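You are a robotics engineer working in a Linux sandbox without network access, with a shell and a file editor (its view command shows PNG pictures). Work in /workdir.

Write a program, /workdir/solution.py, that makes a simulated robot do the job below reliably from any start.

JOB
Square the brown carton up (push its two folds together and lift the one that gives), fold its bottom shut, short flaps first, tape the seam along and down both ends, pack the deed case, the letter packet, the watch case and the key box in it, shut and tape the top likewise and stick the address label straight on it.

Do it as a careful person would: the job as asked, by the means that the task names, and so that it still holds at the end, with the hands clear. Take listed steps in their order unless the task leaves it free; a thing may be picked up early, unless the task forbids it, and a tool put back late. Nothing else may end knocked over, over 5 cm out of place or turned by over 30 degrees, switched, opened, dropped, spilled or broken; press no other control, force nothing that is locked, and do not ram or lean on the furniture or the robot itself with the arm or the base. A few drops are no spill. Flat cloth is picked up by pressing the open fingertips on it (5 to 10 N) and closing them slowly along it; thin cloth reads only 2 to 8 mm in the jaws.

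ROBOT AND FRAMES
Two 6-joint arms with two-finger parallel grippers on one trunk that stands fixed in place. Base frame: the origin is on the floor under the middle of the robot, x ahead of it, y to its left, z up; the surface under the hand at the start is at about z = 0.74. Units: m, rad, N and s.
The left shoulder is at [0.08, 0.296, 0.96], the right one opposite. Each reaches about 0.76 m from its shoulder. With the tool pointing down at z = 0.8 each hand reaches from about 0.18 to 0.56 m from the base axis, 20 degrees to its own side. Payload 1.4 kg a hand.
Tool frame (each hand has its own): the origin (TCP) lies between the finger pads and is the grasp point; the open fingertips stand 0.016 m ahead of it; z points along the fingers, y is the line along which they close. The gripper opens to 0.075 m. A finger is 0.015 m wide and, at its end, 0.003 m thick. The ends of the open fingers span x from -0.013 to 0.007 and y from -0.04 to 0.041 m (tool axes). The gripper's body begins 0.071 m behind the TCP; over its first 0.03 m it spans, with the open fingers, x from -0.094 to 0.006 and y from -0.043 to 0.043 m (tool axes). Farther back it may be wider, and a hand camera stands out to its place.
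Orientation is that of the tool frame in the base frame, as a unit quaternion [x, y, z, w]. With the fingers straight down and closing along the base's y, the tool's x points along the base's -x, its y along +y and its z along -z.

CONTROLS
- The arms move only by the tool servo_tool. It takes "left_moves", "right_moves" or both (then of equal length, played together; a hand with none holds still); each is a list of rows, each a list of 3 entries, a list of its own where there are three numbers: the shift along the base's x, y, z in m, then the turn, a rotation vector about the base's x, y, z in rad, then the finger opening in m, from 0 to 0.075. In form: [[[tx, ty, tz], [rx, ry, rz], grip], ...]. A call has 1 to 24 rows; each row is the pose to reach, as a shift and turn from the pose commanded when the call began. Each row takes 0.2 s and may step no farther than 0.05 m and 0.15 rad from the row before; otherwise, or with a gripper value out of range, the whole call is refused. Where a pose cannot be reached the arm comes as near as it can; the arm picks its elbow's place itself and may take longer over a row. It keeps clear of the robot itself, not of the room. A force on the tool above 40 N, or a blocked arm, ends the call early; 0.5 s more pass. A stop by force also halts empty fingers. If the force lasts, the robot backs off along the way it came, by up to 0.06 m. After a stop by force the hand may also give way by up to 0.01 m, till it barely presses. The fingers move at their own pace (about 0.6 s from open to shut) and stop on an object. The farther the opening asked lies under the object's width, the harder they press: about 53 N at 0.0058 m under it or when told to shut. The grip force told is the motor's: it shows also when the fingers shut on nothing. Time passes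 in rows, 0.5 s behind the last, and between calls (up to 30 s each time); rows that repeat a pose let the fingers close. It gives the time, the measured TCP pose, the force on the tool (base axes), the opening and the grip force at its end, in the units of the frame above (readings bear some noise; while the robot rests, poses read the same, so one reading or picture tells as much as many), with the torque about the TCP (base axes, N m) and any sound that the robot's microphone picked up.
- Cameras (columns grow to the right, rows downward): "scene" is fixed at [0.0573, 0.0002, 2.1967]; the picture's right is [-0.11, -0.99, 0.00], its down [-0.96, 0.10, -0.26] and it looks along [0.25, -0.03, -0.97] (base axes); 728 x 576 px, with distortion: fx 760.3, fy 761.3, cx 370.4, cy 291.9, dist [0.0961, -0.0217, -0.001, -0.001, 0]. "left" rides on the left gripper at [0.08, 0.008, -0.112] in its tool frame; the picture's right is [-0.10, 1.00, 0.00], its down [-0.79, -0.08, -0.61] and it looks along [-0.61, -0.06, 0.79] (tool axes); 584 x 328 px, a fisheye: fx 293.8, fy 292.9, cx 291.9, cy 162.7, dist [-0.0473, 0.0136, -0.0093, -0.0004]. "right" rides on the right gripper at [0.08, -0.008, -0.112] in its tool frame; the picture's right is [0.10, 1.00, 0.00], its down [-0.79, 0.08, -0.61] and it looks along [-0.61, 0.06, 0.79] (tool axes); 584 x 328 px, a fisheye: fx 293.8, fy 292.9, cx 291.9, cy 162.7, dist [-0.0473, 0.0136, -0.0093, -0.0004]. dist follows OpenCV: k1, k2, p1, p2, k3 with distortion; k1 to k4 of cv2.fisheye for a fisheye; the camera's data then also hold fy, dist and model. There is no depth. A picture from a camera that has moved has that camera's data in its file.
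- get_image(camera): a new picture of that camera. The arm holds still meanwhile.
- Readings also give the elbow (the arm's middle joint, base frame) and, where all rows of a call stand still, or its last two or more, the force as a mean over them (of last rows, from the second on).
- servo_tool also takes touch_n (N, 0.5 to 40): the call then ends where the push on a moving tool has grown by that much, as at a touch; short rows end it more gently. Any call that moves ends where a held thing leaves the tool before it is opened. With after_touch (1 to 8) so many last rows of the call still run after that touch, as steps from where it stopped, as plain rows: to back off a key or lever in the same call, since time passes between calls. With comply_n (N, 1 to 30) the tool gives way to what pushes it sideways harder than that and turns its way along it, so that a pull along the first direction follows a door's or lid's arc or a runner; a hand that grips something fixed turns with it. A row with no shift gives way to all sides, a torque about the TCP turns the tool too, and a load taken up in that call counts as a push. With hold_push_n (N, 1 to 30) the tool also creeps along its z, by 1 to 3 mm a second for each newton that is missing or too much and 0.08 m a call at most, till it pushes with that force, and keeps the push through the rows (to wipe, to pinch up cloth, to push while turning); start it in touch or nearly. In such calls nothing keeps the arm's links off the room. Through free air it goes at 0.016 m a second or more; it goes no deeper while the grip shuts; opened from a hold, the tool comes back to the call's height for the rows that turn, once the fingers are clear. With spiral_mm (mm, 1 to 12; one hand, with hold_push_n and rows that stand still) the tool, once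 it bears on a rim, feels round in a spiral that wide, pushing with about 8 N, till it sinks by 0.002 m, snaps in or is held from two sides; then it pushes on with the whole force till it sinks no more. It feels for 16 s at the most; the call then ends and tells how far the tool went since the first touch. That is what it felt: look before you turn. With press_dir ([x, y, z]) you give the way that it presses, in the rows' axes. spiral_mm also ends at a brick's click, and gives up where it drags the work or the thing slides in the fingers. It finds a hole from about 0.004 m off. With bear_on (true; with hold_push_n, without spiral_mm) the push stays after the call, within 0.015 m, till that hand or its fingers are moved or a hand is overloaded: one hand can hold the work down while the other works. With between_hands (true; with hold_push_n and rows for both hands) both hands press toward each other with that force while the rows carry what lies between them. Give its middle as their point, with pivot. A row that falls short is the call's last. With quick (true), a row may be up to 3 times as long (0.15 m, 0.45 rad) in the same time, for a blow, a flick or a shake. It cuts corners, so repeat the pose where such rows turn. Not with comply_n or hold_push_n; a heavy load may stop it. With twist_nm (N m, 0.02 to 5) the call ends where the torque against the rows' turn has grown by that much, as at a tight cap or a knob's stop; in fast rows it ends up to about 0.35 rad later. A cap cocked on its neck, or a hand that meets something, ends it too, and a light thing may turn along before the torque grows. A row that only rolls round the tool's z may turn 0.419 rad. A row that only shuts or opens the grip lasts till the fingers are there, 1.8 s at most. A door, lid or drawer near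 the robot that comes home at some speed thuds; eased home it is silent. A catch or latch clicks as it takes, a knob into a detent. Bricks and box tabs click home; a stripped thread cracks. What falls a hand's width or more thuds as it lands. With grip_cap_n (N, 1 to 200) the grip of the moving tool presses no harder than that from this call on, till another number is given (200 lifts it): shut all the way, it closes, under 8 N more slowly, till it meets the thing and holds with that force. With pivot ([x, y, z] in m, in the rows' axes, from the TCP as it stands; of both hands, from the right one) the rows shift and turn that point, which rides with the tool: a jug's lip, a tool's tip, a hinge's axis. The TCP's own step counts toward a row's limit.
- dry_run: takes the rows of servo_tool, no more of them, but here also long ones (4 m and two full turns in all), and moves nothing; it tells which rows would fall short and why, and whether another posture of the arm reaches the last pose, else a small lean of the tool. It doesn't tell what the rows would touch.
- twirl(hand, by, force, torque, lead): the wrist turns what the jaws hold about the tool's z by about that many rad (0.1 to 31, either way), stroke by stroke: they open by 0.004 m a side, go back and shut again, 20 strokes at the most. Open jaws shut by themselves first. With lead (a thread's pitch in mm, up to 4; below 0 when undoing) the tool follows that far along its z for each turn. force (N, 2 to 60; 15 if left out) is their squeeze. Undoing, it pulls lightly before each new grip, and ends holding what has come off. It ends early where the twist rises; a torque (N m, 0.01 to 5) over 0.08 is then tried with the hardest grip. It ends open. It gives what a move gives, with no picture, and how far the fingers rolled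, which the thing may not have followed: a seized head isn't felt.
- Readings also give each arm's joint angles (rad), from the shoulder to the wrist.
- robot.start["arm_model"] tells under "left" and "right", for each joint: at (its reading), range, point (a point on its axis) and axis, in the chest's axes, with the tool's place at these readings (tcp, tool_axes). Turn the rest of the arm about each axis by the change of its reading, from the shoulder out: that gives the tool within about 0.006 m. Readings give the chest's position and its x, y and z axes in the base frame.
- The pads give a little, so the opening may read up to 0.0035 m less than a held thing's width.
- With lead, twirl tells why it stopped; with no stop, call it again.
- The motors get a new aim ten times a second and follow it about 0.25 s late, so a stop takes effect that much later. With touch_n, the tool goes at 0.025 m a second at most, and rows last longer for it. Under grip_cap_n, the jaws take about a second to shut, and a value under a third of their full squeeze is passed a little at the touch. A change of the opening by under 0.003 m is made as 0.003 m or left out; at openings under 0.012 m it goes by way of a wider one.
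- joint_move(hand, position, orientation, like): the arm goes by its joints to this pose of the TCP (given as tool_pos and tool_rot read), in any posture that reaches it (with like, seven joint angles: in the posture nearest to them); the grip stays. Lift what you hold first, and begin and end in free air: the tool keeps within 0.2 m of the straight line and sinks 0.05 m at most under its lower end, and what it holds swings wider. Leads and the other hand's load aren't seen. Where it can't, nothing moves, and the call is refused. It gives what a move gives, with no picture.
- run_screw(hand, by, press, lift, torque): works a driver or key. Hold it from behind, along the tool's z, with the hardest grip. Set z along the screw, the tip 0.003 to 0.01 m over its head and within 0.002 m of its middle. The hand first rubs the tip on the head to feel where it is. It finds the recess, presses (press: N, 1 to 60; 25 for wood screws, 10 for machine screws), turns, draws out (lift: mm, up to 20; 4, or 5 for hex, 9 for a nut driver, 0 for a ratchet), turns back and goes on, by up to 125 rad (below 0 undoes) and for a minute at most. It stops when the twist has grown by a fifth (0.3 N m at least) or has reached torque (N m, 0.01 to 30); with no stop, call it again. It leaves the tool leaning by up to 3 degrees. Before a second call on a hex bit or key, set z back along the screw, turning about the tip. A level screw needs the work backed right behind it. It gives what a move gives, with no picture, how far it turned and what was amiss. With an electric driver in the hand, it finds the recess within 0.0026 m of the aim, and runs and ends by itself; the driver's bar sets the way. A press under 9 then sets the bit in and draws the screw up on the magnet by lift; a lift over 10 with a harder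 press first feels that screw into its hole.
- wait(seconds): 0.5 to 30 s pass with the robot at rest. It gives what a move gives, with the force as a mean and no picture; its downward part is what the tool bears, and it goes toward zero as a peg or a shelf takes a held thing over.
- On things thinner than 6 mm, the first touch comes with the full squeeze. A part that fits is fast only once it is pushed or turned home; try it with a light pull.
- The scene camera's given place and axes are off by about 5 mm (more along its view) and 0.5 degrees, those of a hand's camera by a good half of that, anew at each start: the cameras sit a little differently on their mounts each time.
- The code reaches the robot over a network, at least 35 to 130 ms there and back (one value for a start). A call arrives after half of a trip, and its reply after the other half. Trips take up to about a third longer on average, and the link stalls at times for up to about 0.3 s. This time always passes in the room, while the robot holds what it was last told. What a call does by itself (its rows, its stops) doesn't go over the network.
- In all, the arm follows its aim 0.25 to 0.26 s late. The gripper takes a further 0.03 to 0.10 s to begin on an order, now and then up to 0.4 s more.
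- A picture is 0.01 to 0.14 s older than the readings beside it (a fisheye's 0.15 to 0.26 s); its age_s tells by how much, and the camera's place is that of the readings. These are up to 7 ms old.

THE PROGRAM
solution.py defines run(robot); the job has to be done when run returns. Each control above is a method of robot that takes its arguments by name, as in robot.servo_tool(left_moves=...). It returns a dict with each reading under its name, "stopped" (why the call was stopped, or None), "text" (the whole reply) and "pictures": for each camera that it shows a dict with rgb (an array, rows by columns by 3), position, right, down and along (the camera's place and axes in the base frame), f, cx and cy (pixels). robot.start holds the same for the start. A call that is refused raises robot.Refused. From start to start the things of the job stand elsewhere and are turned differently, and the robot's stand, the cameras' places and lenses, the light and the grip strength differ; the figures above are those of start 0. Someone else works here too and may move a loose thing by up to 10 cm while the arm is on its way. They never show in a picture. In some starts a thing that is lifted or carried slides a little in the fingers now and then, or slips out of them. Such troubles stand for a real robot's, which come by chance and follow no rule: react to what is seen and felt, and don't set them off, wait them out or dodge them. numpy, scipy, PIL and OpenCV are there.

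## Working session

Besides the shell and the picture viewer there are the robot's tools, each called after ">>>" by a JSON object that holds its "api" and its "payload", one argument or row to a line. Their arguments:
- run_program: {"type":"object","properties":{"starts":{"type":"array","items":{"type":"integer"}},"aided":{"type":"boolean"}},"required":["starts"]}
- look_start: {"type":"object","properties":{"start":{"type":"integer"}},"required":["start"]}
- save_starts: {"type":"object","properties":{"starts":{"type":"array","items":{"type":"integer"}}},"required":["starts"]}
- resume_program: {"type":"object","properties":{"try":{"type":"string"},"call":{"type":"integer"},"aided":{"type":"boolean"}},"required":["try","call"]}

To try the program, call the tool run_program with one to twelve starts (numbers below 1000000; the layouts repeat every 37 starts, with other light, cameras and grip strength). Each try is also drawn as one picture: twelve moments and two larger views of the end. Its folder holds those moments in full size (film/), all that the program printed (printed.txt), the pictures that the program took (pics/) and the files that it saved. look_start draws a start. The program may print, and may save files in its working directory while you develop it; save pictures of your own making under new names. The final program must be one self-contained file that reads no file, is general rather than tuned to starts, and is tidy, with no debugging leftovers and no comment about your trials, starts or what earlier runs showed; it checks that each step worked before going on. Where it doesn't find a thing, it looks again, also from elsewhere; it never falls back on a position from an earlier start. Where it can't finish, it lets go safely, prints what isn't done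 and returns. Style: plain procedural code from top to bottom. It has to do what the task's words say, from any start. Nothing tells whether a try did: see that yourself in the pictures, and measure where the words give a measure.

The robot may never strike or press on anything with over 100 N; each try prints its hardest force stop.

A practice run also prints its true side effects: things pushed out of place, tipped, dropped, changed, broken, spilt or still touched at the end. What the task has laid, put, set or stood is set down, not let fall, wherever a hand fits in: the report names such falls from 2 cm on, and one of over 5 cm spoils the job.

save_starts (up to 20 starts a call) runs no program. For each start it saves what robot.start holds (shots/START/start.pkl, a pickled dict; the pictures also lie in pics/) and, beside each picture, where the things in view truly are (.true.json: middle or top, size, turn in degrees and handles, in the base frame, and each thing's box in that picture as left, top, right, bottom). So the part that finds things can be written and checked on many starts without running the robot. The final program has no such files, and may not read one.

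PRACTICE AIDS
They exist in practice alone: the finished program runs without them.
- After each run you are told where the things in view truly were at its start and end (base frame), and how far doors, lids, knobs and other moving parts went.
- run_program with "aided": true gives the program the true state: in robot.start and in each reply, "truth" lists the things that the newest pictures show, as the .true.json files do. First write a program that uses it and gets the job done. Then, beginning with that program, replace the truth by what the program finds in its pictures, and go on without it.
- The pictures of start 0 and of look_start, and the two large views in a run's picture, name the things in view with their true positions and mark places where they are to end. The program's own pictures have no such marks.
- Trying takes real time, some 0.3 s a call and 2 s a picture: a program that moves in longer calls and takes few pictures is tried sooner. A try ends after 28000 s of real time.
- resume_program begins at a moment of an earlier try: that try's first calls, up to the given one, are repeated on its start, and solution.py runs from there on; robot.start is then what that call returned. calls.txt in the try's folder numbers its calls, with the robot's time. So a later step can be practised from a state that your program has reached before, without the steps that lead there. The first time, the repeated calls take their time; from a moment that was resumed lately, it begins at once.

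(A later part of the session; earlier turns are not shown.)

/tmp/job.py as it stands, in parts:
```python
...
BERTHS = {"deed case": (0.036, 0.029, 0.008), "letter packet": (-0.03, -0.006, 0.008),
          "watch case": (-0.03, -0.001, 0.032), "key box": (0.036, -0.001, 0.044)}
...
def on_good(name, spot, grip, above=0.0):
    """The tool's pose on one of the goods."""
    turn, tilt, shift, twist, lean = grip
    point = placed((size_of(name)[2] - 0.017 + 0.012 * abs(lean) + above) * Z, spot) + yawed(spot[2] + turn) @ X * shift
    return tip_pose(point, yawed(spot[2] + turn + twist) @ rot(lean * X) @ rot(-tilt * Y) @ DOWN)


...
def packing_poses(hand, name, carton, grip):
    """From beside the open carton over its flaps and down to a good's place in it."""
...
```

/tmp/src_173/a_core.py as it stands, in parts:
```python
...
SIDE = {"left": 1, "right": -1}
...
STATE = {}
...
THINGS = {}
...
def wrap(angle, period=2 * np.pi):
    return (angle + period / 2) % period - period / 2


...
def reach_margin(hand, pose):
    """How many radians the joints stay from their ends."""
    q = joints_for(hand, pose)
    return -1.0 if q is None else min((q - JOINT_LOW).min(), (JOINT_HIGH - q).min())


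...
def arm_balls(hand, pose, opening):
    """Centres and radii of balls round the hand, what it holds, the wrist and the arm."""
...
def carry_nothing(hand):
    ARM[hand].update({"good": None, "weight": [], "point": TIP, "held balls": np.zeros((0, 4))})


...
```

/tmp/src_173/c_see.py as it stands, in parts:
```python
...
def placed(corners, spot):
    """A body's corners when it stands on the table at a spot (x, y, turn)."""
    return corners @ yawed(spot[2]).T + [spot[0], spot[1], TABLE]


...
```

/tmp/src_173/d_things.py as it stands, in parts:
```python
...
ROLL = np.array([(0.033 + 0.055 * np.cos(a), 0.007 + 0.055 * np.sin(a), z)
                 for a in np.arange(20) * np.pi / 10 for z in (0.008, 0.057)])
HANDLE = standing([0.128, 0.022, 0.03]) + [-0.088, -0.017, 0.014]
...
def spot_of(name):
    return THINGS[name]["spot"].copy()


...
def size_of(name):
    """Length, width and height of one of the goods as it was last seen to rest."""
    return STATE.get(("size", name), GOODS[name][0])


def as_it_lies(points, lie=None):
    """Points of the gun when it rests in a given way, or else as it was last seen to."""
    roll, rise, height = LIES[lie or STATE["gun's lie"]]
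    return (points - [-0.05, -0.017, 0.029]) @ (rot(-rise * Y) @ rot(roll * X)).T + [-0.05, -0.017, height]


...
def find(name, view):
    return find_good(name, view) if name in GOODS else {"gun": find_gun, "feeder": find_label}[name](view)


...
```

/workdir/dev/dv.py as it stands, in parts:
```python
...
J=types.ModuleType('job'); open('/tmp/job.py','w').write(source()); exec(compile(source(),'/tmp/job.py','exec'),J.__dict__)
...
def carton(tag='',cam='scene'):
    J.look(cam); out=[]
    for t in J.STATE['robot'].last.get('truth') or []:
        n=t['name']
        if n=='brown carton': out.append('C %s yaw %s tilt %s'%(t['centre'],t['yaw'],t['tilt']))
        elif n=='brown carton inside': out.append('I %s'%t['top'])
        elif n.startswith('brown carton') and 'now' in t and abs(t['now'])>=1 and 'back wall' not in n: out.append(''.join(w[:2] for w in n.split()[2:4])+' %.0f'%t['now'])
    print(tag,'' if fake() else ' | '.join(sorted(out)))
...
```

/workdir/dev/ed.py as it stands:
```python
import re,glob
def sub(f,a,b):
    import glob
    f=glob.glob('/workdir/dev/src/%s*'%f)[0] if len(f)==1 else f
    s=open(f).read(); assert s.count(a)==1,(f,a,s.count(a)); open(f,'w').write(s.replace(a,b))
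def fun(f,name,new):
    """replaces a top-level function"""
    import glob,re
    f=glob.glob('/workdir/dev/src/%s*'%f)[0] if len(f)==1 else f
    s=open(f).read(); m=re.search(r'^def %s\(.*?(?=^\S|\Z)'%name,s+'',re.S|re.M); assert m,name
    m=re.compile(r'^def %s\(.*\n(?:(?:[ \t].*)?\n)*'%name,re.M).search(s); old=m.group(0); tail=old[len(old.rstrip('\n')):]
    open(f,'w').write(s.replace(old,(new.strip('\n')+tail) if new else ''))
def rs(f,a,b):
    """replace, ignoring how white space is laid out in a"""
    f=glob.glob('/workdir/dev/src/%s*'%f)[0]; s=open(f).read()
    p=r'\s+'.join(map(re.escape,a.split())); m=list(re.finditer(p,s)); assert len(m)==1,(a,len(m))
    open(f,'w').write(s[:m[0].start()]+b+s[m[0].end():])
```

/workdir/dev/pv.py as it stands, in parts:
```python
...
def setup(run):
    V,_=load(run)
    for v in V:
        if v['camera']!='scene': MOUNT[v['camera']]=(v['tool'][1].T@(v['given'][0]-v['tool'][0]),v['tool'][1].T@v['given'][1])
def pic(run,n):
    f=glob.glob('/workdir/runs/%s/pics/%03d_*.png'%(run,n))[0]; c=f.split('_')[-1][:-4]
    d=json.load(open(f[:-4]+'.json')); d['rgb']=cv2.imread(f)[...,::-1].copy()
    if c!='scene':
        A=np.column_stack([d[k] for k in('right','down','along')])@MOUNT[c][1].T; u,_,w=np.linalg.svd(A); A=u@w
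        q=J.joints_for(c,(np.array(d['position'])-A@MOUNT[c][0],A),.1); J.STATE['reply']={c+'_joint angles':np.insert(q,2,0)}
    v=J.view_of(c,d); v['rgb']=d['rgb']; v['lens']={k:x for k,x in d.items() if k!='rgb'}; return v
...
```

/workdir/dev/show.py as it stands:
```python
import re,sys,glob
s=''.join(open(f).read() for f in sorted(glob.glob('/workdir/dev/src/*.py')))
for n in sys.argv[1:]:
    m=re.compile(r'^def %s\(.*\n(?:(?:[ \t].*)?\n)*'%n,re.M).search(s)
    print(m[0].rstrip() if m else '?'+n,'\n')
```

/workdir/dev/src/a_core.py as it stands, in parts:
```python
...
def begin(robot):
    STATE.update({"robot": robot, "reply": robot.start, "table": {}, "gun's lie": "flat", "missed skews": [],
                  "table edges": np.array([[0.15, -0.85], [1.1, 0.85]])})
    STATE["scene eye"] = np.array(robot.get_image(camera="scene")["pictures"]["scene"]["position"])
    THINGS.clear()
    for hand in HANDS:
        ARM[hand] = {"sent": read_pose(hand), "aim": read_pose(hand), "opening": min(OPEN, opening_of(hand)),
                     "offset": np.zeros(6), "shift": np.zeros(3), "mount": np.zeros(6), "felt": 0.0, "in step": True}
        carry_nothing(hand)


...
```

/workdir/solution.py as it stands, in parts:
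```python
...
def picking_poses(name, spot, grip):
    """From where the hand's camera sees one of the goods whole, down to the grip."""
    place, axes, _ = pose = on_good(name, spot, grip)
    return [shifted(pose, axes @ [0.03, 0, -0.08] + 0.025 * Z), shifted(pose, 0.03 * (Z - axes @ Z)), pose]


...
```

View /workdir/v/a218.png

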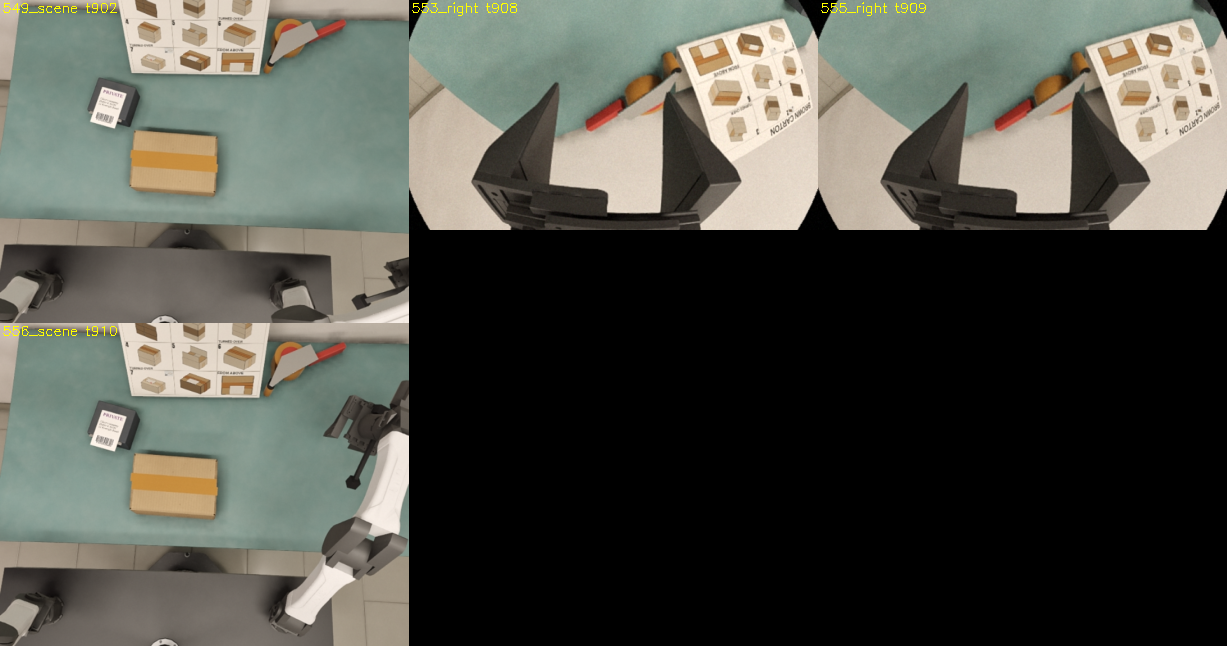

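View /workdir/runs/175_start226/film.png

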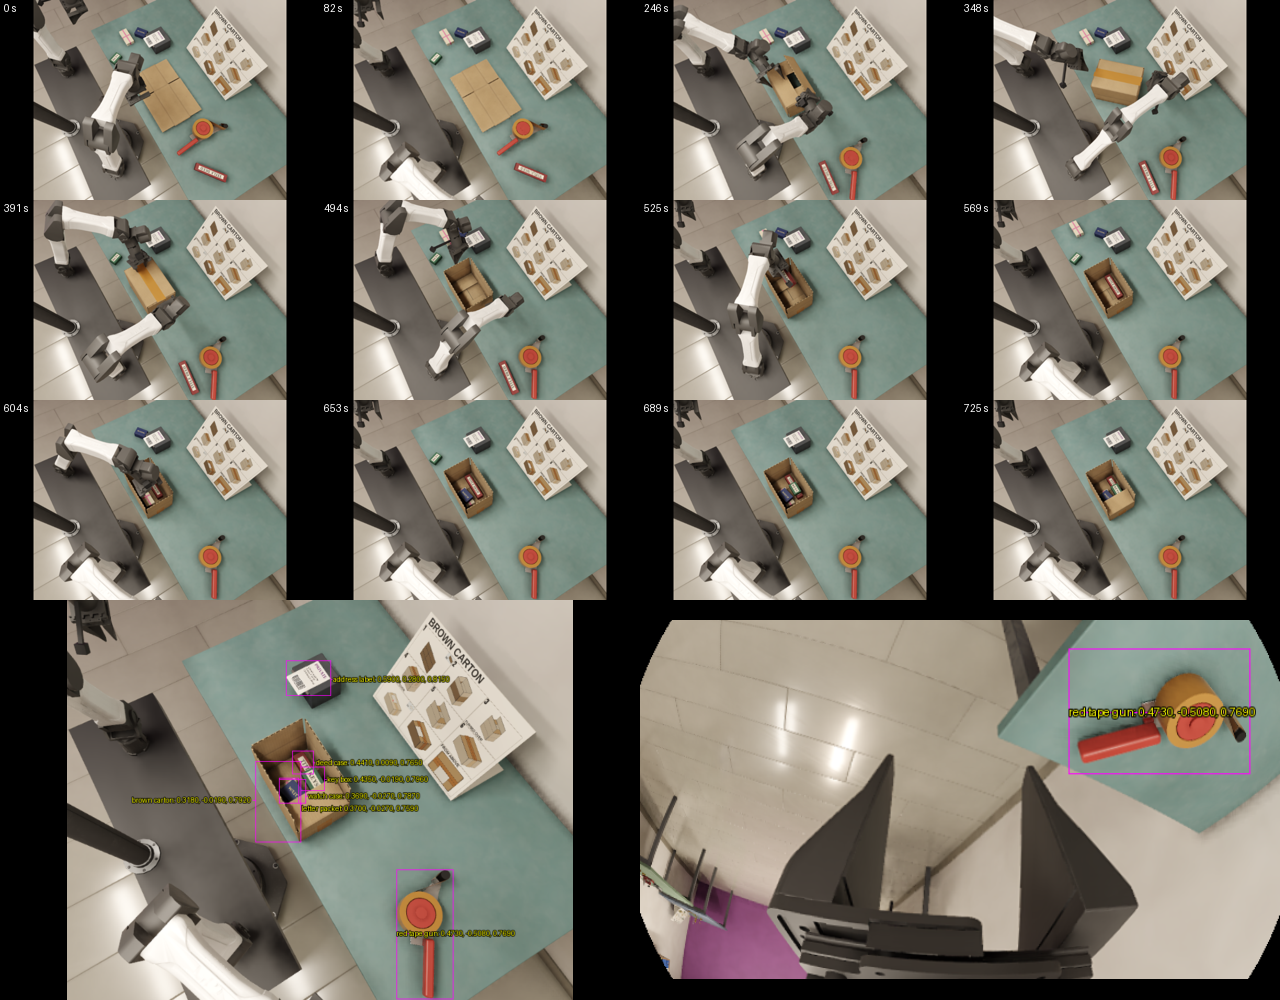

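```bash
cd /workdir; sed -n 1,16p dev/src/h_goods.py; grep -n "^def " dev/src/h_goods.py | tr '\n' ' '; awk '/^def put_good/,/^def put_on_table/' dev/src/h_goods.py; tail -92 dev/src/h_goods.py; python3 dev/at.py 175_start226 545 694 5 0.5
```

```text
# ---------------------------------------------------------------- handling the goods
# A grip is (turned about, tilt along the thing, shift along it, twist, lean across it).
# The thing turns and leans to suit the jaws as they shut.

# Where the goods go: how far from the seam, how far to the left at least (the right short flap swings deep
# into the carton), and how high over the table.
BERTHS = {"deed case": (0.036, 0.029, 0.008), "letter packet": (-0.03, -0.006, 0.008),
          "watch case": (-0.03, -0.001, 0.032), "key box": (0.036, -0.001, 0.044)}
# Tilts and rolls of the tool at which the fingertips find hold on a thing's top; the later ones reach farther.
DRAWING_POSTURES = [*itertools.product((0.2, 0.45, 0.6, 0.67), (0, 1.3, -1.3, 1.9, -1.9)),
                    (0.85, 1.9), (0.85, -1.9), (1.0, 1.57), (1.0, -1.57)]


def on_good(name, spot, grip, above=0.0):
16:def on_good(name, spot, grip, above=0.0): 23:def plain(grip, lean=0.0): 27:def skewed_width(name, grip): 31:def opening_for(name, grip): 35:def balls_of(name, spot): 46:def carry_good(hand, name, grip): 53:def packing_poses(hand, name, carton, grip): 68:def picking_poses(name, spot, grip): 74:def gripped_as_meant(hand, name, grip): 84:def take_good(hand, name, grip): 103:def put_good(hand, name, poses, play_in_jaws=0.01): 112:def put_on_table(hand, name, spot, grip): 119:def lay_goods_down(): 126:def picking_room(name, spot, hand, grip): 135:def packing_choice(name, spot, skews=(0, 0.2, -0.2)): 142:def clearance(name, spot, boxes): 146:def boxes_but(*names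): 150:def behind_carton(spot): 154:def free_spots(name): 166:def lies_flat(name): 170:def draw_to(hand, name, end): 183:def draw_near(name): 199:def best_grips(name): 209:def put_aside(name, least_room=0.005): 227:def in_carton(name): 238:def left_out(): 248:def pack_one(name): 271:def pack(): def put_good(hand, name, poses, play_in_jaws=0.01):
    """Takes one of the goods down through some poses, lets go and comes back up."""
    move({hand: poses[:-1]}, 0.015)
    move({hand: poses[-1:]}, 0.008)
    set_opening([hand], min(OPEN, size_of(name)[1] + play_in_jaws), grip_cap_n=200)
    carry_nothing(hand)
    move({hand: poses[::-1]}, 0.015)


def put_on_table(hand, name, spot, grip):
    def gain(end):
        return (spot - end) @ yawed(heading) @ X + 0.07 * abs(end[2] - spot[2]) + min(0.15, within_table(end))

    strokes = itertools.product((0.1, 0.06, 0.03, 0.015), (1, 0.7, 0.4, 0), (0, 0.5, -0.5, 1, -1))
    ends = [spot - length * yawed(heading + aside) @ X - share * wrap(spot[2] - heading, np.pi) * Z
            for length, share, aside in strokes]
    park([other_hand(hand)])
    return any(draw_to(hand, name, end) for end in sorted(ends, key=gain, reverse=True))


def best_grips(name):
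    """The best ways (room, hand, grip) to take one of the goods where it is."""
    shift = 0.5 * size_of(name)[0] - 0.02
    grips = itertools.product((0, np.pi), (-0.25, 0, 0.2, 0.45, 0.7, 0.85, 1.0), (0, shift, -shift),
                              (0, 0.2, -0.2, 0.4, -0.4), (0, 0.25, -0.25))
    choices = sorted((picking_room(name, spot_of(name), hand, grip), hand, grip)
                     for grip in grips for hand in HANDS)[::-1]
    return [choice for choice in choices[:20] if choice[0] > choices[0][0] - 0.004]


def put_aside(name, least_room=0.005):
    """Carries one of the goods to a free spot and leaves it lying flat there. Tells whether there was a way."""
    lay_goods_down()
    for strokes in range(4):
        locate(name)
        choices = best_grips(name)
        if choices[0][0] > 0.007 or strokes == 3 or not draw_near(name):
            break
    for end in free_spots(name) if choices[0][0] > least_room else []:
        for (_, hand, grip), lean in itertools.product(choices, [0] if lies_flat(name) else [0.8, -0.8]):
            if picking_room(name, end, hand, plain(grip, lean)) > 0.008 - 0.01 * abs(lean):
                take_good(hand, name, grip)
                put_on_table(hand, name, end, plain(grip, lean))
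                STATE["size", name] = GOODS[name][0]
                return True
    return False


def in_carton(name):
    """Whether one of the goods shows through the carton's opening, from afar or from close above."""
    def shows(view):
        return view and share_of(view, GOODS[name][1], *top_of(ONE_END_SHUT), (0.075, 0.115)) > 0.004

    park()
    floor = top_of(0)[0]
    eyes = [floor + [x, -0.1, 0.37] for x in (-0.02, -0.05, -0.08)]
    return shows(look("scene")) or shows(look_from("right", eyes, floor))


def left_out():
    """The goods that are seen beside the open carton."""
    park()
    locate_carton(tube(ONE_END_SHUT))
    view = look("scene")
    view["colour"][through(view, *top_of(ONE_END_SHUT), (0.085, 0.125))] = 0
    view["colour"][near(view, view["rays"], placed(HANDLE.mean(0), spot_of("gun")), 0.05)] = 0
    return [name for name in BERTHS if find(name, view)]


def pack_one(name):
    lay_goods_down()
    if apart(wrap(spot_of("carton"), np.pi), STATE["work spot"]) > 0.045:
        hold_open_carton()
        withdraw(HANDS)
    if name not in THINGS and in_carton(name):
        return
    locate(name)
    if (packing_choice(name, spot_of(name))[0] < 0.005 or not lies_flat(name)) and put_aside(name, -0.012):
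        locate(name)
    locate_carton(tube(ONE_END_SHUT))
    freedom, hand, grip = packing_choice(name, spot_of(name))
    if freedom < -0.005 or not lies_flat(name):
        raise Trouble("the %s cannot be taken as it lies" % name)
    take_good(hand, name, grip)
    poses = packing_poses(hand, name, spot_of("carton"), grip)
    travel({hand: poses[0]}, 0.7)
    expect_carton()
    move({hand: poses[1:3]})
    expect_carton()
    put_good(hand, name, poses[2:])


def pack():
    STATE["kept free"] = []
    waiting = list(BERTHS)
    for _ in range(3):
        for name in waiting:
            persist(pack_one, name, tries=7)
        waiting = persist(left_out)
        if not waiting:
            return
    raise Trouble("the %s is not in the carton" % waiting[0])
103 103
350_left 550 | 359_scene 566 | 361_scene 569 | 362_scene 569 | 367_left 574 | 371_left 579 | 375_scene 589 | 377_scene 593 | 382_scene 604 | 383_scene 604 | 389_left 614 | 394_left 621 | 398_scene 633 | 400_scene 637 | 405_scene 648 | 407_scene 653 | 408_scene 653 | 413_left 659 | 417_left 664 | 420_scene 670 | 422_scene 674 | 428_scene 688 | 429_scene 688 | 430_scene 689 | 433_scene 693 | 
```

View /workdir/v/a.png

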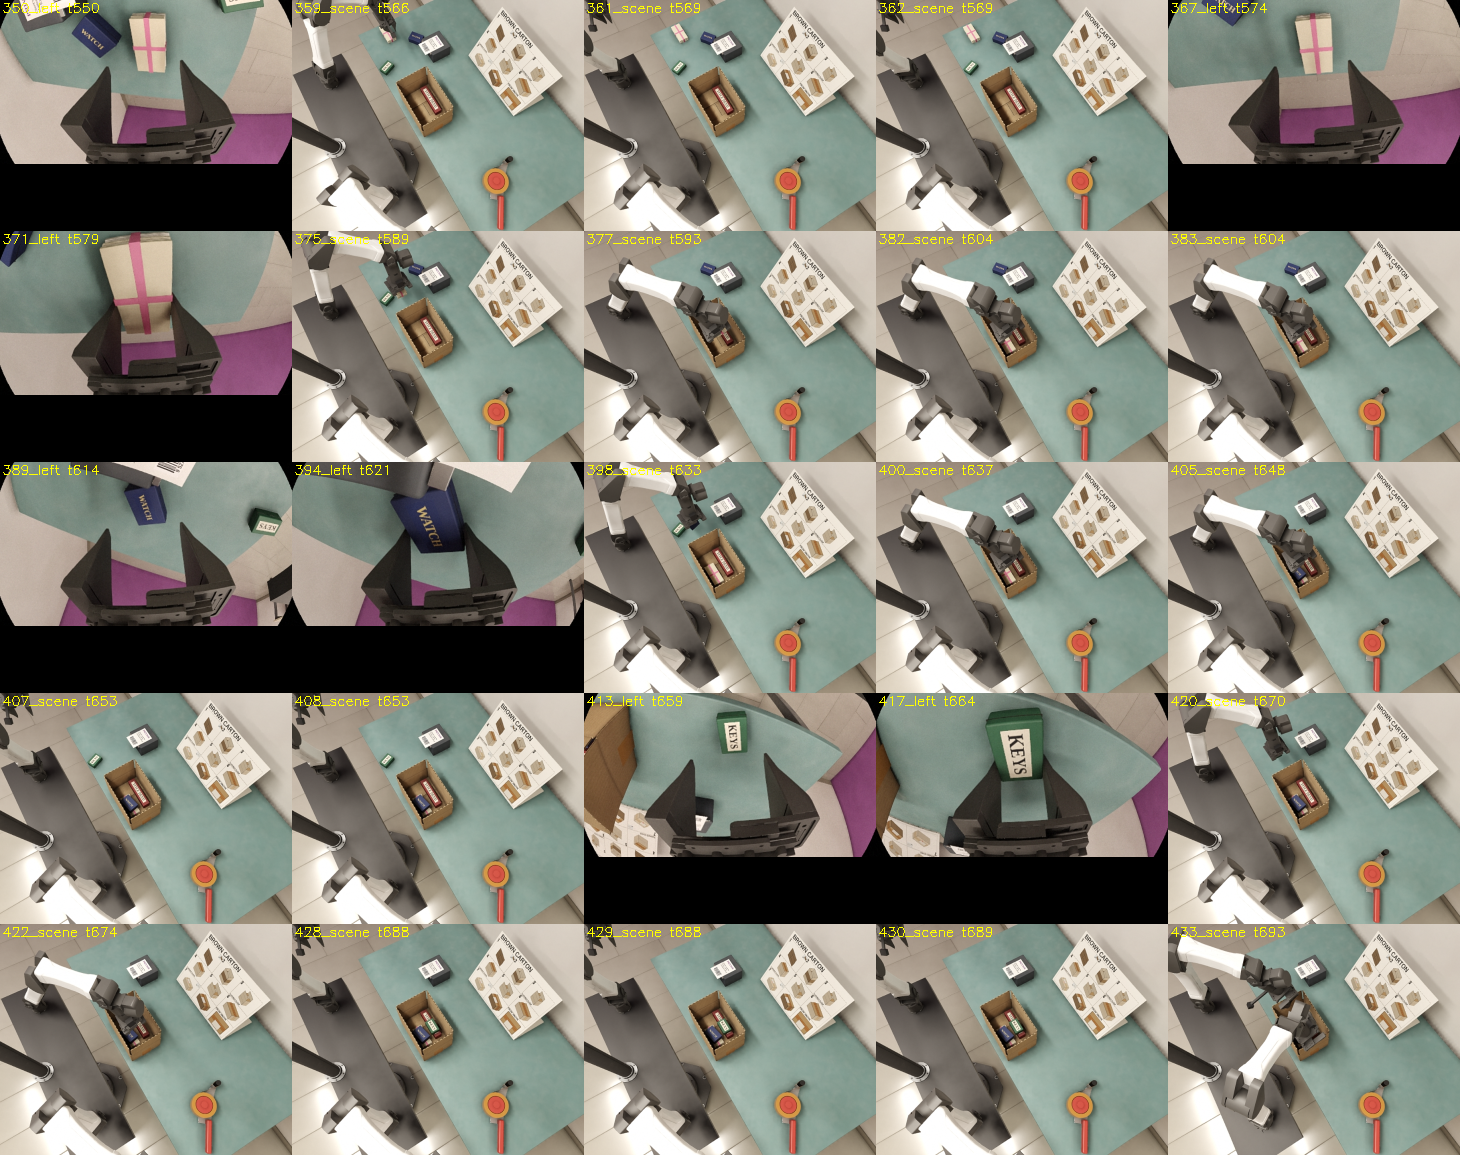

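```bash
cd /workdir; python3 dev/show.py on_good plain packing_poses packing_choice picking_room gripped_as_meant; grep -n "^GOODS" -A4 dev/src/*.py | cut -c1-200; grep -h "watch case" runs/16[0-9]_start*/log.txt 2>/dev/null | grep -v "!!\|WARN" | cut -c1-150 | tail -8; sed -n '/^def tape_half/,$p' dev/src/g_tape.py; tail -42 dev/src/g_tape.py
```

```text
def on_good(name, spot, grip, above=0.0):
    """The tool's pose on one of the goods."""
    turn, tilt, shift, twist, lean = grip
    point = placed((size_of(name)[2] - 0.017 + 0.012 * abs(lean) + above) * Z, spot) + yawed(spot[2] + turn) @ X * shift
    return tip_pose(point, yawed(spot[2] + turn + twist) @ rot(lean * X) @ rot(-tilt * Y) @ DOWN) 

def plain(grip, lean=0.0):
    return (*grip[:3], 0.0, lean) 

def packing_poses(hand, name, carton, grip):
    """From beside the open carton over its flaps and down to a good's place in it."""
    s, turn, (across, _, floor) = SIDE[hand], wrap(carton[2], np.pi), BERTHS[name]

    def at(x, y, above, lean):
        place = placed(np.array([x, y + s * (grip[2] - 0.022), 0]), [*carton[:2], turn])
        return on_good(name, [*place[:2], turn - s * np.pi / 2 - grip[0]], plain(grip, s * lean), above)

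    lean, beside = 0.12 * np.sign(across), s * (0.2 + size_of(name)[0] / 2)
    high = next((high for high in (0.235, 0.225, 0.215) if reach_margin(hand, at(0, -0.006, high, 0.3)) > 0.15), 0.205)
    return [at(0, beside + s * 0.04, 0.1, 0), at(0, beside, 0.24, 0.3), at(0, -0.006, high, 0.3),
            at(across / 3, -0.006, 0.13, 0.1), at(across, -0.003, floor + 0.04, lean),
            at(across, 0, floor + 0.003, lean)] 

def packing_choice(name, spot, skews=(0, 0.2, -0.2)):
    """The room, the hand and the grip of the best way from a spot into the carton."""
    choices = [(hand, (turn, 0.2, s * max(0, BERTHS[name][1] + 0.022 * s), twist, lean))
               for hand, s in SIDE.items() for turn, twist, lean in itertools.product((0, np.pi), skews, skews)]
    return max((picking_room(name, spot, *choice), *choice) for choice in choices) 

def picking_room(name, spot, hand, grip):
    """How well a grip suits: the room that it leaves, less something for being askew or having missed."""
    poses = picking_poses(name, spot, grip)
    if joints_for(hand, shifted(poses[-1], 0.015 * yawed(heading_of(hand, spot)) @ X)) is None:
        return -1.0
    free = min(0.02, room(hand, poses, opening_for(name, grip), [name]))
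    return free - np.abs(grip) @ [0, 0.003, 0.02, 0.015, 0.012] - 0.01 * STATE["missed skews"].count((name, *grip[3:])) 

def gripped_as_meant(hand, name, grip):
    """Whether the hand's camera sees no bare table where the ends of the gripped good should be."""
    length, _, height = size_of(name)
    meant, tool, view = on_good(name, np.zeros(3), plain(grip)), true_pose(hand), look(hand)
    ends = (placed(both_ends([(length / 2 - 0.016, 0, height)]), np.zeros(3)) - meant[0]) @ meant[1]
    patches = [mask_of(view, "table")[near(view, view["rays"], tool[0] + tool[1] @ end, 0.005)] for end in ends]
    STATE["fit"] = [(len(patch), int(patch.sum())) for patch in patches]
    return all(2 * patch.sum() <= len(patch) for patch in patches) 

dev/src/d_things.py:24:GOODS = {"deed case": ((0.16, 0.036, 0.036), "wine"), "letter packet": ((0.112, 0.054, 0.024), "pink"),
dev/src/d_things.py-25-         "watch case": ((0.075, 0.052, 0.032), "blue"), "key box": ((0.07, 0.045, 0.026), "green")}
dev/src/d_things.py-26-FEEDER = np.array([0.12, 0.118, 0.075])
dev/src/d_things.py-27-
dev/src/d_things.py-28-
  find watch case scene [ 0.512  0.418 -1.262] 1.00 err (array([-1., -1.]), 1)
  find watch case scene [ 0.506  0.417 -1.263] 1.00 err (array([-7., -2.]), 1)
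  find watch case scene [ 0.506  0.417 -1.261] 1.00 err (array([-7., -2.]), 1)
  take watch case l [ 0.506  0.417 -1.261] [3.142 0.2   0.021 0.    0.   ] room 0.019 
  find watch case left [ 0.505  0.425 -1.263] 0.81 err (array([-8.,  6.]), 1)
  find watch case scene None  err False
  find watch case scene [ 0.393  0.556 -1.111] 1.00 err (array([3., 2.]), 0)
  find watch case scene [ 0.388  0.558 -1.111] 1.00 err (array([-2.,  4.]), 0)
    def along_seam(camera):
        return share_of(look(camera), "tape", *top_of(height), (0.008, 0.09)) > 0.6

    park()
    locate_carton(tube(height))
    seen = along_seam("scene")
    return tape_on_end(0, height - 0.025) and (seen or along_seam("right"))


def tape_once(height):
    """Lays one strip, unless it is seen to lie already, and puts the gun down."""
    if STATE["seam held"]:
        play({"left": [astride_seam(top_of(height), STATE["holding push"])]})
    lay_gun_down()
    if "gun" not in THINGS or gun_off(spot_of("gun"), STATE["gun's stand"]) > 0.07:
        move_gun(STATE["gun's stand"], ["right"])
    if not STATE["seam held"]:
        if STATE["strip begun"] and strip_lies(height):
            return
        hold_seam(height)
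    locate_carton(partial(tube, height), [np.pi / 2], ["right"])
    top, grip = top_of(height), gun_grip(*TAPING_GRIP)
    locate("gun", ["right"])
    if STATE["gun's lie"] != "flat" or gun_room(spot_of("gun"), grip) < 0.005:
        move_gun(STATE["gun's stand"], ["right"])
    take_gun(grip)
    travel({"right": rolling(top, grip, -0.185, -0.025, 0, 0 * Y)}, 0.8)
    carry_gun(grip_as_seen())
    STATE["strip begun"] = True
    lay_strip(top)
    lay_gun_down()
    if not strip_lies(height):
        raise Trouble("the tape does not lie as it should")


def tape_seam(height):
    """A strip begins low on one end wall and runs along the seam; the carton is turned about for a second one."""
    STATE.update({"seam held": True, "strip begun": False})
    persist(tape_once, height, free=["right"], tries=7)
    persist(turn_to, STATE["work spot"] + np.pi * Z, height)
    STATE["strip begun"] = False
    persist(tape_once, height, free=["right"], tries=7)
```

```bash
cd /workdir; awk '$2>=868 && $2<=896' runs/175_start218/calls.txt | paste - - - - -; python3 dev/show.py draw_to drag as_it_lies note_gun; grep -n "^LIES\|^HANDLE\|^ROLL \|^ROLL=" -A2 dev/src/d_things.py | cut -c1-160; cat dev/pv.py | head -40; cat dev/gunmc.py; ls runs | grep -E "_start(33|70|107|144|181)$" | tail -4
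```

```text
499 869.1 s servo_tool	500 872.9 s servo_tool	501 875.4 s servo_tool	502 880.4 s servo_tool	503 885.1 s servo_tool
504 887.7 s servo_tool	505 891.6 s servo_tool	506 893.0 s servo_tool	507 895.1 s wait	508 896.0 s servo_tool
def draw_to(hand, name, end):
    """Drags a loose thing to a spot with the fingertips on its top. Tells whether there was a way."""
    spot, body = spot_of(name), THINGS[name]["body"]
    if within_table(end) < 0.045 or clearance(name, end, boxes_but(name)) < 0.012:
        return False
    for tilt, roll in [posture for posture in DRAWING_POSTURES if end[2] == spot[2] or not posture[1]]:
        way = dragging(hand, spot, end, np.r_[body.mean(0)[:2], body[:, 2].max()], tilt, roll)
        if room(hand, way, 0.015, [name]) > 0.005:
            drag({hand: way}, 0 if roll else 0.015)
            return True
    return False 

def drag(ways, opening=0.03):
    set_opening(ways, opening)
    travel({hand: way[0] for hand, way in ways.items()})
    move(ways, 0.012, 0.08) 

def as_it_lies(points, lie=None):
    """Points of the gun when it rests in a given way, or else as it was last seen to."""
    roll, rise, height = LIES[lie or STATE["gun's lie"]]
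    return (points - [-0.05, -0.017, 0.029]) @ (rot(-rise * Y) @ rot(roll * X)).T + [-0.05, -0.017, height] 

def note_gun(spot):
    note("gun", spot, *map(as_it_lies, (ROLL, HANDLE, standing([0.07, 0.05, 0.058]) + [0.12, -0.037, 0]))) 

34:ROLL = np.array([(0.033 + 0.055 * np.cos(a), 0.007 + 0.055 * np.sin(a), z)
35-                 for a in np.arange(20) * np.pi / 10 for z in (0.008, 0.057)])
36:HANDLE = standing([0.128, 0.022, 0.03]) + [-0.088, -0.017, 0.014]
37-# How the tape gun can rest: its roll about the handle, the rise of its nose, and the height of the handle's root.
38-# It rolls back where the handle hangs over the table's edge.
39:LIES = {"flat": (0, 0, 0.029), "upturned": (np.pi, 0.08, 0.022), "on its belly": (np.pi / 2, 0.11, 0.023),
40-        "on its back": (-np.pi / 2, 0.3, 0.054), "rolled back": (-np.pi / 2, 0.52, 0.035)}
41-
"""views from a standalone run's pictures, with the calibration of a harness run of that start"""
from dv import *
import json,cv2
MOUNT={}
def setup(run):
    V,_=load(run)
    for v in V:
        if v['camera']!='scene': MOUNT[v['camera']]=(v['tool'][1].T@(v['given'][0]-v['tool'][0]),v['tool'][1].T@v['given'][1])
def pic(run,n):
    f=glob.glob('/workdir/runs/%s/pics/%03d_*.png'%(run,n))[0]; c=f.split('_')[-1][:-4]
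    d=json.load(open(f[:-4]+'.json')); d['rgb']=cv2.imread(f)[...,::-1].copy()
    if c!='scene':
        A=np.column_stack([d[k] for k in('right','down','along')])@MOUNT[c][1].T; u,_,w=np.linalg.svd(A); A=u@w
        q=J.joints_for(c,(np.array(d['position'])-A@MOUNT[c][0],A),.1); J.STATE['reply']={c+'_joint angles':np.insert(q,2,0)}
    v=J.view_of(c,d); v['rgb']=d['rgb']; v['lens']={k:x for k,x in d.items() if k!='rgb'}; return v
def draw(v,P,im,col=(255,255,0),r=2):
    for p in np.atleast_2d(pixels(v,P)): 
        if np.isfinite(p).all() and abs(p).max()<5000: cv2.circle(im,(int(round(p[0])),int(round(p[1]))),r,col,-1)
def rays(v,r,im,col=(0,255,0)):
    p,A=J.camera_pose(v); draw(v,p+r@A.T,im,col,0)
"""kinematic check of move_gun from random landings"""
import sys,time; sys.path.insert(0,'/workdir/dev')
import types,glob,pickle,copy,numpy as np
np.set_printoptions(precision=3,suppress=True,linewidth=170)
J=types.ModuleType('job'); exec(''.join(open(f).read() for f in sorted(glob.glob('/workdir/dev/src/*.py'))),J.__dict__)
acts=[]
for n in('park','locate','travel','move','play','set_opening','expect','look_from'): setattr(J,n,lambda *a,**k:None)
J.opening_of=lambda h:np.ptp(J.as_it_lies(J.HANDLE)[:,1])
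tg=J.take_gun; J.take_gun=lambda g:(acts.append(sys._getframe(1).f_code.co_name[:4]),tg(g))
def drag(ways,*a):
    f=sys._getframe(1); l=f.f_locals
    if 'by' in l:
        s=l['start']; p=J.placed(.045*J.X,s); e=np.r_[(p-J.yawed(s[2]+l['by'])@J.X*.045)[:2],s[2]+l['by']]; J.note_gun(e); acts.append('swing%+.1f'%l['by'])
    else:
        J.note_gun(l['end']) if l['name']=='gun' else J.note(l['name'],l['end'],J.THINGS[l['name']]['body']); acts.append('draw '+l['name'][:3])
J.drag=drag
rng=np.random.default_rng(int(sys.argv[2]) if sys.argv[2:] else 0); cks=sorted(glob.glob('/workdir/dev/ck/1[45]*_bottom.pkl')); bad=0; N=int(sys.argv[1]); lens=[]
for i in range(N):
    ck=cks[rng.integers(len(cks))]; a,b,c,t=pickle.load(open(ck,'rb')); J.STATE.clear(); J.STATE.update(a); J.STATE["missed skews"]=[]; J.ARM.update(b); J.THINGS.clear(); J.THINGS.update(c)
    J.STATE["gun's lie"]=lie=str(rng.choice(list(J.LIES),p=eval(sys.argv[3]) if sys.argv[3:] else [.55,.25,.08,.1,.02]))
    while 1:
        s=np.array([rng.uniform(.28,.6),rng.uniform(-.58,-.2),rng.normal(.8,1.)]); J.note_gun(s)
        if J.within_table(J.placed(J.ROLL.mean(0),s))>.03 and J.clearance('gun',s,J.boxes_but('gun'))>-.006: break
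    acts.clear()
    try: J.move_gun(J.STATE["gun's stand"],['right']); lens.append(len(acts))
    except J.Trouble as e:
        bad+=1; print(i,ck[16:23],lie,s,J.spot_of('gun'),str(e)[8:20],' '.join(acts).replace('draw gun','d'),[n[:4] for n,t in J.THINGS.items() if n!='gun' and J.clearance('gun',J.spot_of('gun'),t['boxes'])<.03])
print(bad,N,np.bincount(lens))
148_start144
160_start181
161_start181
```

```bash
cd /workdir; python3 dev/show.py dragging route; cat > /tmp/g218.py <<'EOF'
import sys; sys.path.insert(0,'/workdir/dev')
from pv import *
setup('161_start181'); v=pic('175_start218',549)
print(J.find('gun',v),J.STATE["gun's lie"],J.spot_of('gun'),J.STATE['table edges'])
s=J.spot_of('gun')
for n,p in (('roll',J.ROLL.mean(0)),('roller',J.ROLLER),('handle',J.HANDLE.mean(0))): print(n,J.placed(J.as_it_lies(p),s))
print({n:t['spot'] for n,t in J.THINGS.items()})
EOF
python3 /tmp/g218.py 2>&1 | tail -8
```

```text
def dragging(hand, start, end, point, tilt, roll=0.0):
    """Poses in which the fingertips press on a point of a thing and draw it from one spot to another."""
    middle, way = placed(point, (start + end) / 2), placed(point, end) - placed(point, start)
    heading = heading_of(hand, middle) - (start[2] + end[2]) / 2

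    def at(spot, above, push=(0, 0, 0)):
        tip = placed(point + (above + 0.007 * np.sin(tilt)) * Z, spot)
        return tip_pose(tip, yawed(spot[2] + heading) @ rot([0, -tilt, 0]) @ DOWN @ yawed(roll), push)

    pull = 2 * way / (np.linalg.norm(way) + 0.01) - 6 * Z
    return ([at(start, 0.05), at(start, 0.004), at(start, 0, -6 * Z)]
            + [at(spot, 0, pull) for spot in np.linspace(start, end, 4)]
            + [at(end, 0, -6 * Z), at(end, 0.004), at(end, 0.05)]) 

def route(hand, goal, beside, pace):
    """A way that keeps clear of everything, through up to two halts; None if there is none."""
    start = ARM[hand]["aim"]
    first, last = joints_for(hand, start, 1), joints_for(hand, goal)
    if last is None or arms_gap(arm_balls(hand, goal, ARM[hand]["opening"]), beside) < 0.005:
        return None
    needed = np.minimum(np.minimum(gaps(hand, start, beside), gaps(hand, goal, beside)) - 0.003, 0.022)
    random = np.random.default_rng(0)
    ways = [[]]
    for spread in np.linspace(0.15, 0.9, 150):
        shares = np.sort(random.uniform(0, 1, random.integers(1, 3)))
        halts = [first + (last - first) * t + random.normal(0, spread, 6) * [0.6, 0.6, 0.6, 1, 1, 1]
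                 - [0, 0.2, 0.1, 0, 0, 0] for t in shares]
        ways.append([np.clip(q, JOINT_LOW + 0.15, JOINT_HIGH - 0.15) for q in halts])
    for way in sorted(([first, *halts, last] for halts in ways), key=partial(detour, hand)):
        path = [pose for a, b in zip(way, way[1:]) for pose in swing(hand, a, b, pace)]
        if all((gaps(hand, pose, beside) >= needed).all() and reach_margin(hand, pose) > -0.02 for pose in path):
            return path
    return None 

          ~~~~~~^^^^^^^^^
  File "/workdir/dev/dv.py", line 153, in find
    if fake(): return True
       ~~~~^^
  File "/workdir/dev/dv.py", line 9, in fake
    def fake(): return type(getattr(J.STATE['robot'],'robot',J.STATE['robot'])).__name__=='Fake'
                                    ~~~~~~~^^^^^^^^^
KeyError: 'robot'
```

```bash
cd /workdir; sed -i "s/^setup('161_start181');/setup('161_start181'); J.STATE['robot']=None; J.STATE.setdefault('reply',{});/" /tmp/g218.py; python3 /tmp/g218.py 2>&1 | tail -8
```

```text
Traceback (most recent call last):
  File "/tmp/g218.py", line 4, in <module>
    print(J.find('gun',v),J.STATE["gun's lie"],J.spot_of('gun'),J.STATE['table edges'])
          ~~~~~~^^^^^^^^^
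  File "/workdir/dev/dv.py", line 154, in find
    r=_find(name,views); t={t['name']:t for t in J.STATE['robot'].last.get('truth') or []}.get({'gun':'red tape gun','feeder':'address label'}.get(name,name))
                                                 ^^^^^^^^^^^^^^^^^^^^^
AttributeError: 'NoneType' object has no attribute 'last'
```

```bash
cd /workdir; sed -i "s/J.STATE\['robot'\]=None/import types; J.STATE['robot']=types.SimpleNamespace(last={})/" /tmp/g218.py; python3 /tmp/g218.py 2>&1 | tail -8
```

```text
  find gun scene [ 0.805 -0.372  2.072] 0.55 err None
True upturned [ 0.805 -0.372  2.072] [[ 0.233 -0.694]
 [ 0.927  0.538]]
roll [ 0.825 -0.323  0.765]
roller [ 0.724 -0.255  0.779]
handle [ 0.862 -0.441  0.759]
{'poster': array([ 0.722, -0.042,  0.023]), 'carton': array([ 0.404, -0.002,  3.12 ]), 'feeder': array([ 0.569,  0.212, -0.242]), 'gun': array([ 0.805, -0.372,  2.072])}
```

```bash
cd /workdir; cat > /tmp/e2.py <<'EOF'
import sys; sys.path.insert(0,'/workdir/dev')
from ed import *
fun('h','packing_poses','''def packing_poses(hand, name, carton, grip):
    """From beside the open carton over its flaps and down to a good's place in it. The left hand ends more upright
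    with an upper good, which leaves room to set it farther left."""
    s, turn, (across, _, floor) = SIDE[hand], wrap(carton[2], np.pi), BERTHS[name]

    def at(x, y, above, lean, upright=0.0):
        place = placed(np.array([x, y + 0.115 * upright + s * (grip[2] - 0.022), 0]), [*carton[:2], turn])
        held = (grip[0], grip[1] - upright, grip[2], 0.0, s * lean)
        return on_good(name, [*place[:2], turn - s * np.pi / 2 - grip[0]], held, above)

    lean, beside = 0.12 * np.sign(across), s * (0.2 + size_of(name)[0] / 2)
    upright = 0.12 * (hand == "left" and floor > 0.02)
    high = next((high for high in (0.235, 0.225, 0.215) if reach_margin(hand, at(0, -0.006, high, 0.3)) > 0.15), 0.205)
    return [at(0, beside + s * 0.04, 0.1, 0), at(0, beside, 0.24, 0.3), at(0, -0.006, high, 0.3),
            at(across / 3, -0.006, 0.13, 0.1), at(across, -0.003, floor + 0.04, lean, upright),
            at(across, 0, floor + 0.003 + 0.01 * upright, lean, upright)]
''')
sub('h','''    place, axes, _ = pose = on_good(name, spot, grip)''','''    _, axes, _ = pose = on_good(name, spot, grip)''')
EOF
cat > /tmp/pk.py <<'EOF'
import sys; sys.path.insert(0,'/workdir/dev')
from pv import *
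setup('161_start181')
for name in J.BERTHS:
    grip=(0,.2,max(0,J.BERTHS[name][1]+.022),0,0); J.carry_nothing(L)
    for x in (.405,.44):
      out=[]
      for p in J.packing_poses(L,name,np.array([x,-.03,0]),grip)[3:]:
        c,r=J.arm_balls(L,p,.06); c=c-[x,-.03,.74]; k=c[:,2]-r<.18
        out.append('y %.0f..%.0f x %.0f..%.0f m %.2f'%(*(1000*np.array([(c[k,1]-r[k]).min(),(c[k,1]+r[k]).max(),(c[k,0]-r[k]).min(),(c[k,0]+r[k]).max()])),J.reach_margin(L,p)))
      print(name,x,' | '.join(out))
EOF
python3 /tmp/pk.py | tail -4; python3 /tmp/e2.py; python3 /tmp/pk.py
```

```text
watch case 0.405 y -52..-16 x -68..39 m 0.41 | y -100..119 x -81..39 m 0.36 | y -97..122 x -81..39 m 0.49
watch case 0.44 y -52..-16 x -68..39 m 0.27 | y -100..119 x -81..39 m 0.17 | y -97..122 x -81..39 m 0.34
key box 0.405 y -52..-16 x -46..61 m 0.36 | y -100..8 x -33..87 m 0.49 | y -97..122 x -33..87 m 0.63
key box 0.44 y -52..-16 x -46..61 m -1.00 | y -100..8 x -33..87 m 0.09 | y -97..122 x -33..87 m 0.34
deed case 0.405 y -52..-16 x -46..55 m 0.31 | y -100..119 x -33..87 m 0.58 | y -97..122 x -33..87 m 0.70
deed case 0.44 y -52..-16 x -46..55 m -1.00 | y -100..119 x -33..87 m 0.26 | y -97..122 x -33..87 m 0.41
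letter packet 0.405 y -52..-16 x -68..39 m 0.44 | y -100..119 x -81..39 m 0.47 | y -115..122 x -81..79 m 0.59
letter packet 0.44 y -52..-16 x -68..39 m 0.31 | y -100..119 x -81..39 m 0.31 | y -113..122 x -81..81 m 0.44
watch case 0.405 y -52..-16 x -68..39 m 0.41 | y -98..10 x -81..38 m 0.21 | y -95..121 x -81..38 m 0.34
watch case 0.44 y -52..-16 x -68..39 m 0.27 | y -98..10 x -81..38 m -1.00 | y -95..121 x -81..38 m 0.14
key box 0.405 y -52..-16 x -46..61 m 0.36 | y -98..10 x -32..87 m 0.33 | y -95..121 x -32..87 m 0.48
key box 0.44 y -52..-16 x -46..61 m -1.00 | y -98..10 x -32..87 m -1.00 | y -95..121 x -32..87 m 0.02
```

```bash
cd /workdir; cat > /tmp/e3.py <<'EOF'
import sys; sys.path.insert(0,'/workdir/dev')
from ed import *
sub('h','''    upright = 0.12 * (hand == "left" and floor > 0.02)
''','''    upright = next((by for by in (0.12, 0.06) if hand == "left" and floor > 0.02
                    and reach_margin(hand, at(across, 0, floor + 0.01, lean, by)) > 0.12), 0.0)
''')
sub('h','''floor + 0.04, lean, upright),''','''floor + 0.04, lean, upright / 3),''')
EOF
python3 /tmp/e3.py; sed -i 's/(.405,.44)/(.405,.425,.44)/' /tmp/pk.py; python3 /tmp/pk.py | tail -6; cat dev/src/j_run.py | sed -n '60,200p'; python3 dev/show.py locate_carton top_of expect_carton
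```

```text
watch case 0.405 y -52..-16 x -68..39 m 0.41 | y -99..118 x -81..39 m 0.31 | y -95..121 x -81..38 m 0.34
watch case 0.425 y -52..-16 x -68..39 m 0.34 | y -99..118 x -81..39 m 0.21 | y -95..121 x -81..38 m 0.25
watch case 0.44 y -52..-16 x -68..39 m 0.27 | y -99..119 x -81..39 m 0.13 | y -95..121 x -81..38 m 0.25
key box 0.405 y -52..-16 x -46..61 m 0.36 | y -99..9 x -33..87 m 0.44 | y -95..121 x -32..87 m 0.48
key box 0.425 y -52..-16 x -46..61 m 0.26 | y -99..9 x -33..87 m 0.27 | y -95..121 x -32..87 m 0.32
key box 0.44 y -52..-16 x -46..61 m -1.00 | y -99..9 x -33..87 m -0.01 | y -95..121 x -32..87 m 0.22
    stand = STATE["gun's stand"] = gun_stand(GOODS)
    waiting = [name for name in GOODS if clearance(name, spot_of(name), STATE["kept free"] + gun_areas(stand)) < 0.012
               or behind_carton(spot_of(name))]
    for name in waiting * 2:
        if name in waiting and persist(put_aside, name):
            waiting.remove(name)
    if any(in_guns_way(name, stand) for name in waiting):
        STATE["gun's stand"] = gun_stand([])
    persist(move_gun, STATE["gun's stand"], tries=6)
    for name in waiting:
        persist(put_aside, name, -0.005)


def return_gun():
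    """Puts the gun back where it lay at first; the carton is slid aside if it stands in the way."""
    home, start, body = STATE["gun's home"], spot_of("carton"), tube(BOTH_ENDS_SHUT)
    centres, radii = balls_of("gun", home)

    def score(spot):
        feeder = min(box_gap(placed(body * [1, t, 0.3], spot), 0, box)
                     for t in (0.5, 1) for box in THINGS["feeder"]["boxes"])
        return min(0.03, box_gap(centres, radii, box_round(body, spot)) - 0.025, feeder) - 0.02 * apart(spot, start)

    spots = [start] + [np.array([x, y, start[2]])
                       for x in (STATE["work spot"][0], max(0.36, STATE["table edges"][0, 0] + 0.09))
                       for y in np.arange(start[1], 0.24, 0.02)]
    persist(turn_to, max(spots, key=score), BOTH_ENDS_SHUT)
    persist(move_gun, home, tries=6)


def look_round():
    persist(survey)
    persist(calibrate, tries=3)
    persist(survey)


def give_up():
    """Sets down what the hands hold and takes them out of the way, as far as that can be done."""
    for step in (lambda: withdraw(HANDS), lay_goods_down, lay_gun_down, park):
        try:
            step()
        except (Trouble, STATE["robot"].Refused) as trouble:
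            print("While letting go: %s." % trouble)


def run(robot):
    begin(robot)
    steps = [("find the things", look_round),
             ("make room", make_room),
             ("square the carton up", lambda: persist(square_up, tries=6)),
             ("fold the bottom shut", lambda: shut(ONE_END_SHUT)),
             ("tape the bottom", lambda: tape_seam(ONE_END_SHUT)),
             ("turn the carton over", turn_over),
             ("pack the goods", pack),
             ("fold the top shut", shut_top),
             ("tape the top", lambda: tape_seam(BOTH_ENDS_SHUT)),
             ("stick the label on", stick_label),
             ("put the tape gun back", return_gun)]
    for done, (_, step) in enumerate(steps):
        try:
            step()
        except (Trouble, robot.Refused) as trouble:
            give_up()
            print("Stopped because %s. Not done: %s." % (trouble, ", ".join(name for name, _ in steps[done:])))
            return
    print("The carton is packed, taped and labelled.")
def locate_carton(body, angles=(), free=HANDS):
    """Finds the squared carton; if need be with the free hands out of the way, or through their cameras."""
    found = find_carton(body, angles=angles)
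    if found is None:
        park(free)
        found = find_carton(body, angles=angles)
    if found is None:
        middle = placed(0.08 * Z, THINGS["carton"]["spot"])
        views = [look_from(hand, [(x, 0.3 * SIDE[hand], 1.1) for x in (0.3, 0.25, 0.35)], middle) for hand in free]
        found = find_carton(body, views=[view for view in views if view], angles=angles)
    if found is None:
        raise Trouble("the carton is not to be seen as it should stand")
    return found 

def top_of(height):
    """The middle and the axes of the upright carton at a height."""
    spot = THINGS["carton"]["spot"]
    return placed(height * Z, spot), yawed(wrap(spot[2], np.pi)) 

def expect_carton():
    """Makes sure that the carton has not been moved while the hands came to it."""
    before = THINGS["carton"]
    find_carton(before["body"])
    if apart(spot_of("carton"), before["spot"]) > 0.018:
        raise Trouble("the carton has been moved")
    THINGS["carton"] = before 
```

```bash
cd /workdir; sed 's/s=np.array(\[rng.uniform(.28,.6),rng.uniform(-.58,-.2),rng.normal(.8,1.)\])/s=np.array([rng.normal(.5,.13),rng.normal(-.35,.14),rng.normal(.8,1.3)])/' dev/gunmc.py > dev/gunmc2.py; time (timeout 280 python3 dev/gunmc2.py 50 1 '[0.5,0.3,0.08,0.1,0.02]' > /tmp/m1.txt 2>&1 & timeout 280 python3 dev/gunmc2.py 50 2 '[0.5,0.3,0.08,0.1,0.02]' > /tmp/m2.txt 2>&1; wait); cut -c1-170 /tmp/m1.txt /tmp/m2.txt
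```

```text
9 158_164 upturned [ 0.728 -0.366 -0.095] [ 0.605 -0.307 -0.995] does not lie d d swing-0.9 swing+0.9 swing-0.9 swing+0.9 swing-0.9 ['post']
1 50 [ 0 17 17 10  3  1  1]
3 153_156 upturned [ 0.445 -0.316  3.142] [ 0.428 -0.351  2.242] does not lie swing-0.9 d d d d d d []
25 158_165 upturned [ 0.677 -0.532  3.792] [ 0.55 -0.45 -0.  ] does not lie d swing-0.9 d swing-0.9 d d righ ['deed']
26 150_173 upturned [ 0.423 -0.601  2.262] [ 0.527 -0.532  2.262] does not lie d d d d d d d ['deed', 'key ']
37 159_158 flat [ 0.279 -0.331  1.334] [ 0.279 -0.331  1.334] lies out of   ['deed']
41 158_164 upturned [ 0.65  -0.358  2.115] [ 0.578 -0.526  0.615] does not lie d swing-0.5 d swing-0.5 d swing-0.5 d []
42 159_176 upturned [ 0.665 -0.403  1.156] [ 0.596 -0.435  1.156] does not lie d d d d d d d ['deed']
6 50 [ 0 16 19  5  2  2]
real	0m20.548s
user	0m39.086s
sys	0m0.112s
```

```bash
cd /workdir; python3 dev/at.py 175_start220 360 680 7 0.33 scene
```

```text
199 199
245_scene 368 | 258_scene 393 | 271_scene 418 | 282_scene 440 | 293_scene 461 | 306_scene 488 | 317_scene 510 | 331_scene 536 | 342_scene 560 | 353_scene 580 | 355_scene 581 | 366_scene 602 | 373_scene 611 | 378_scene 619 | 385_scene 628 | 390_scene 640 | 402_scene 666 | 
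```

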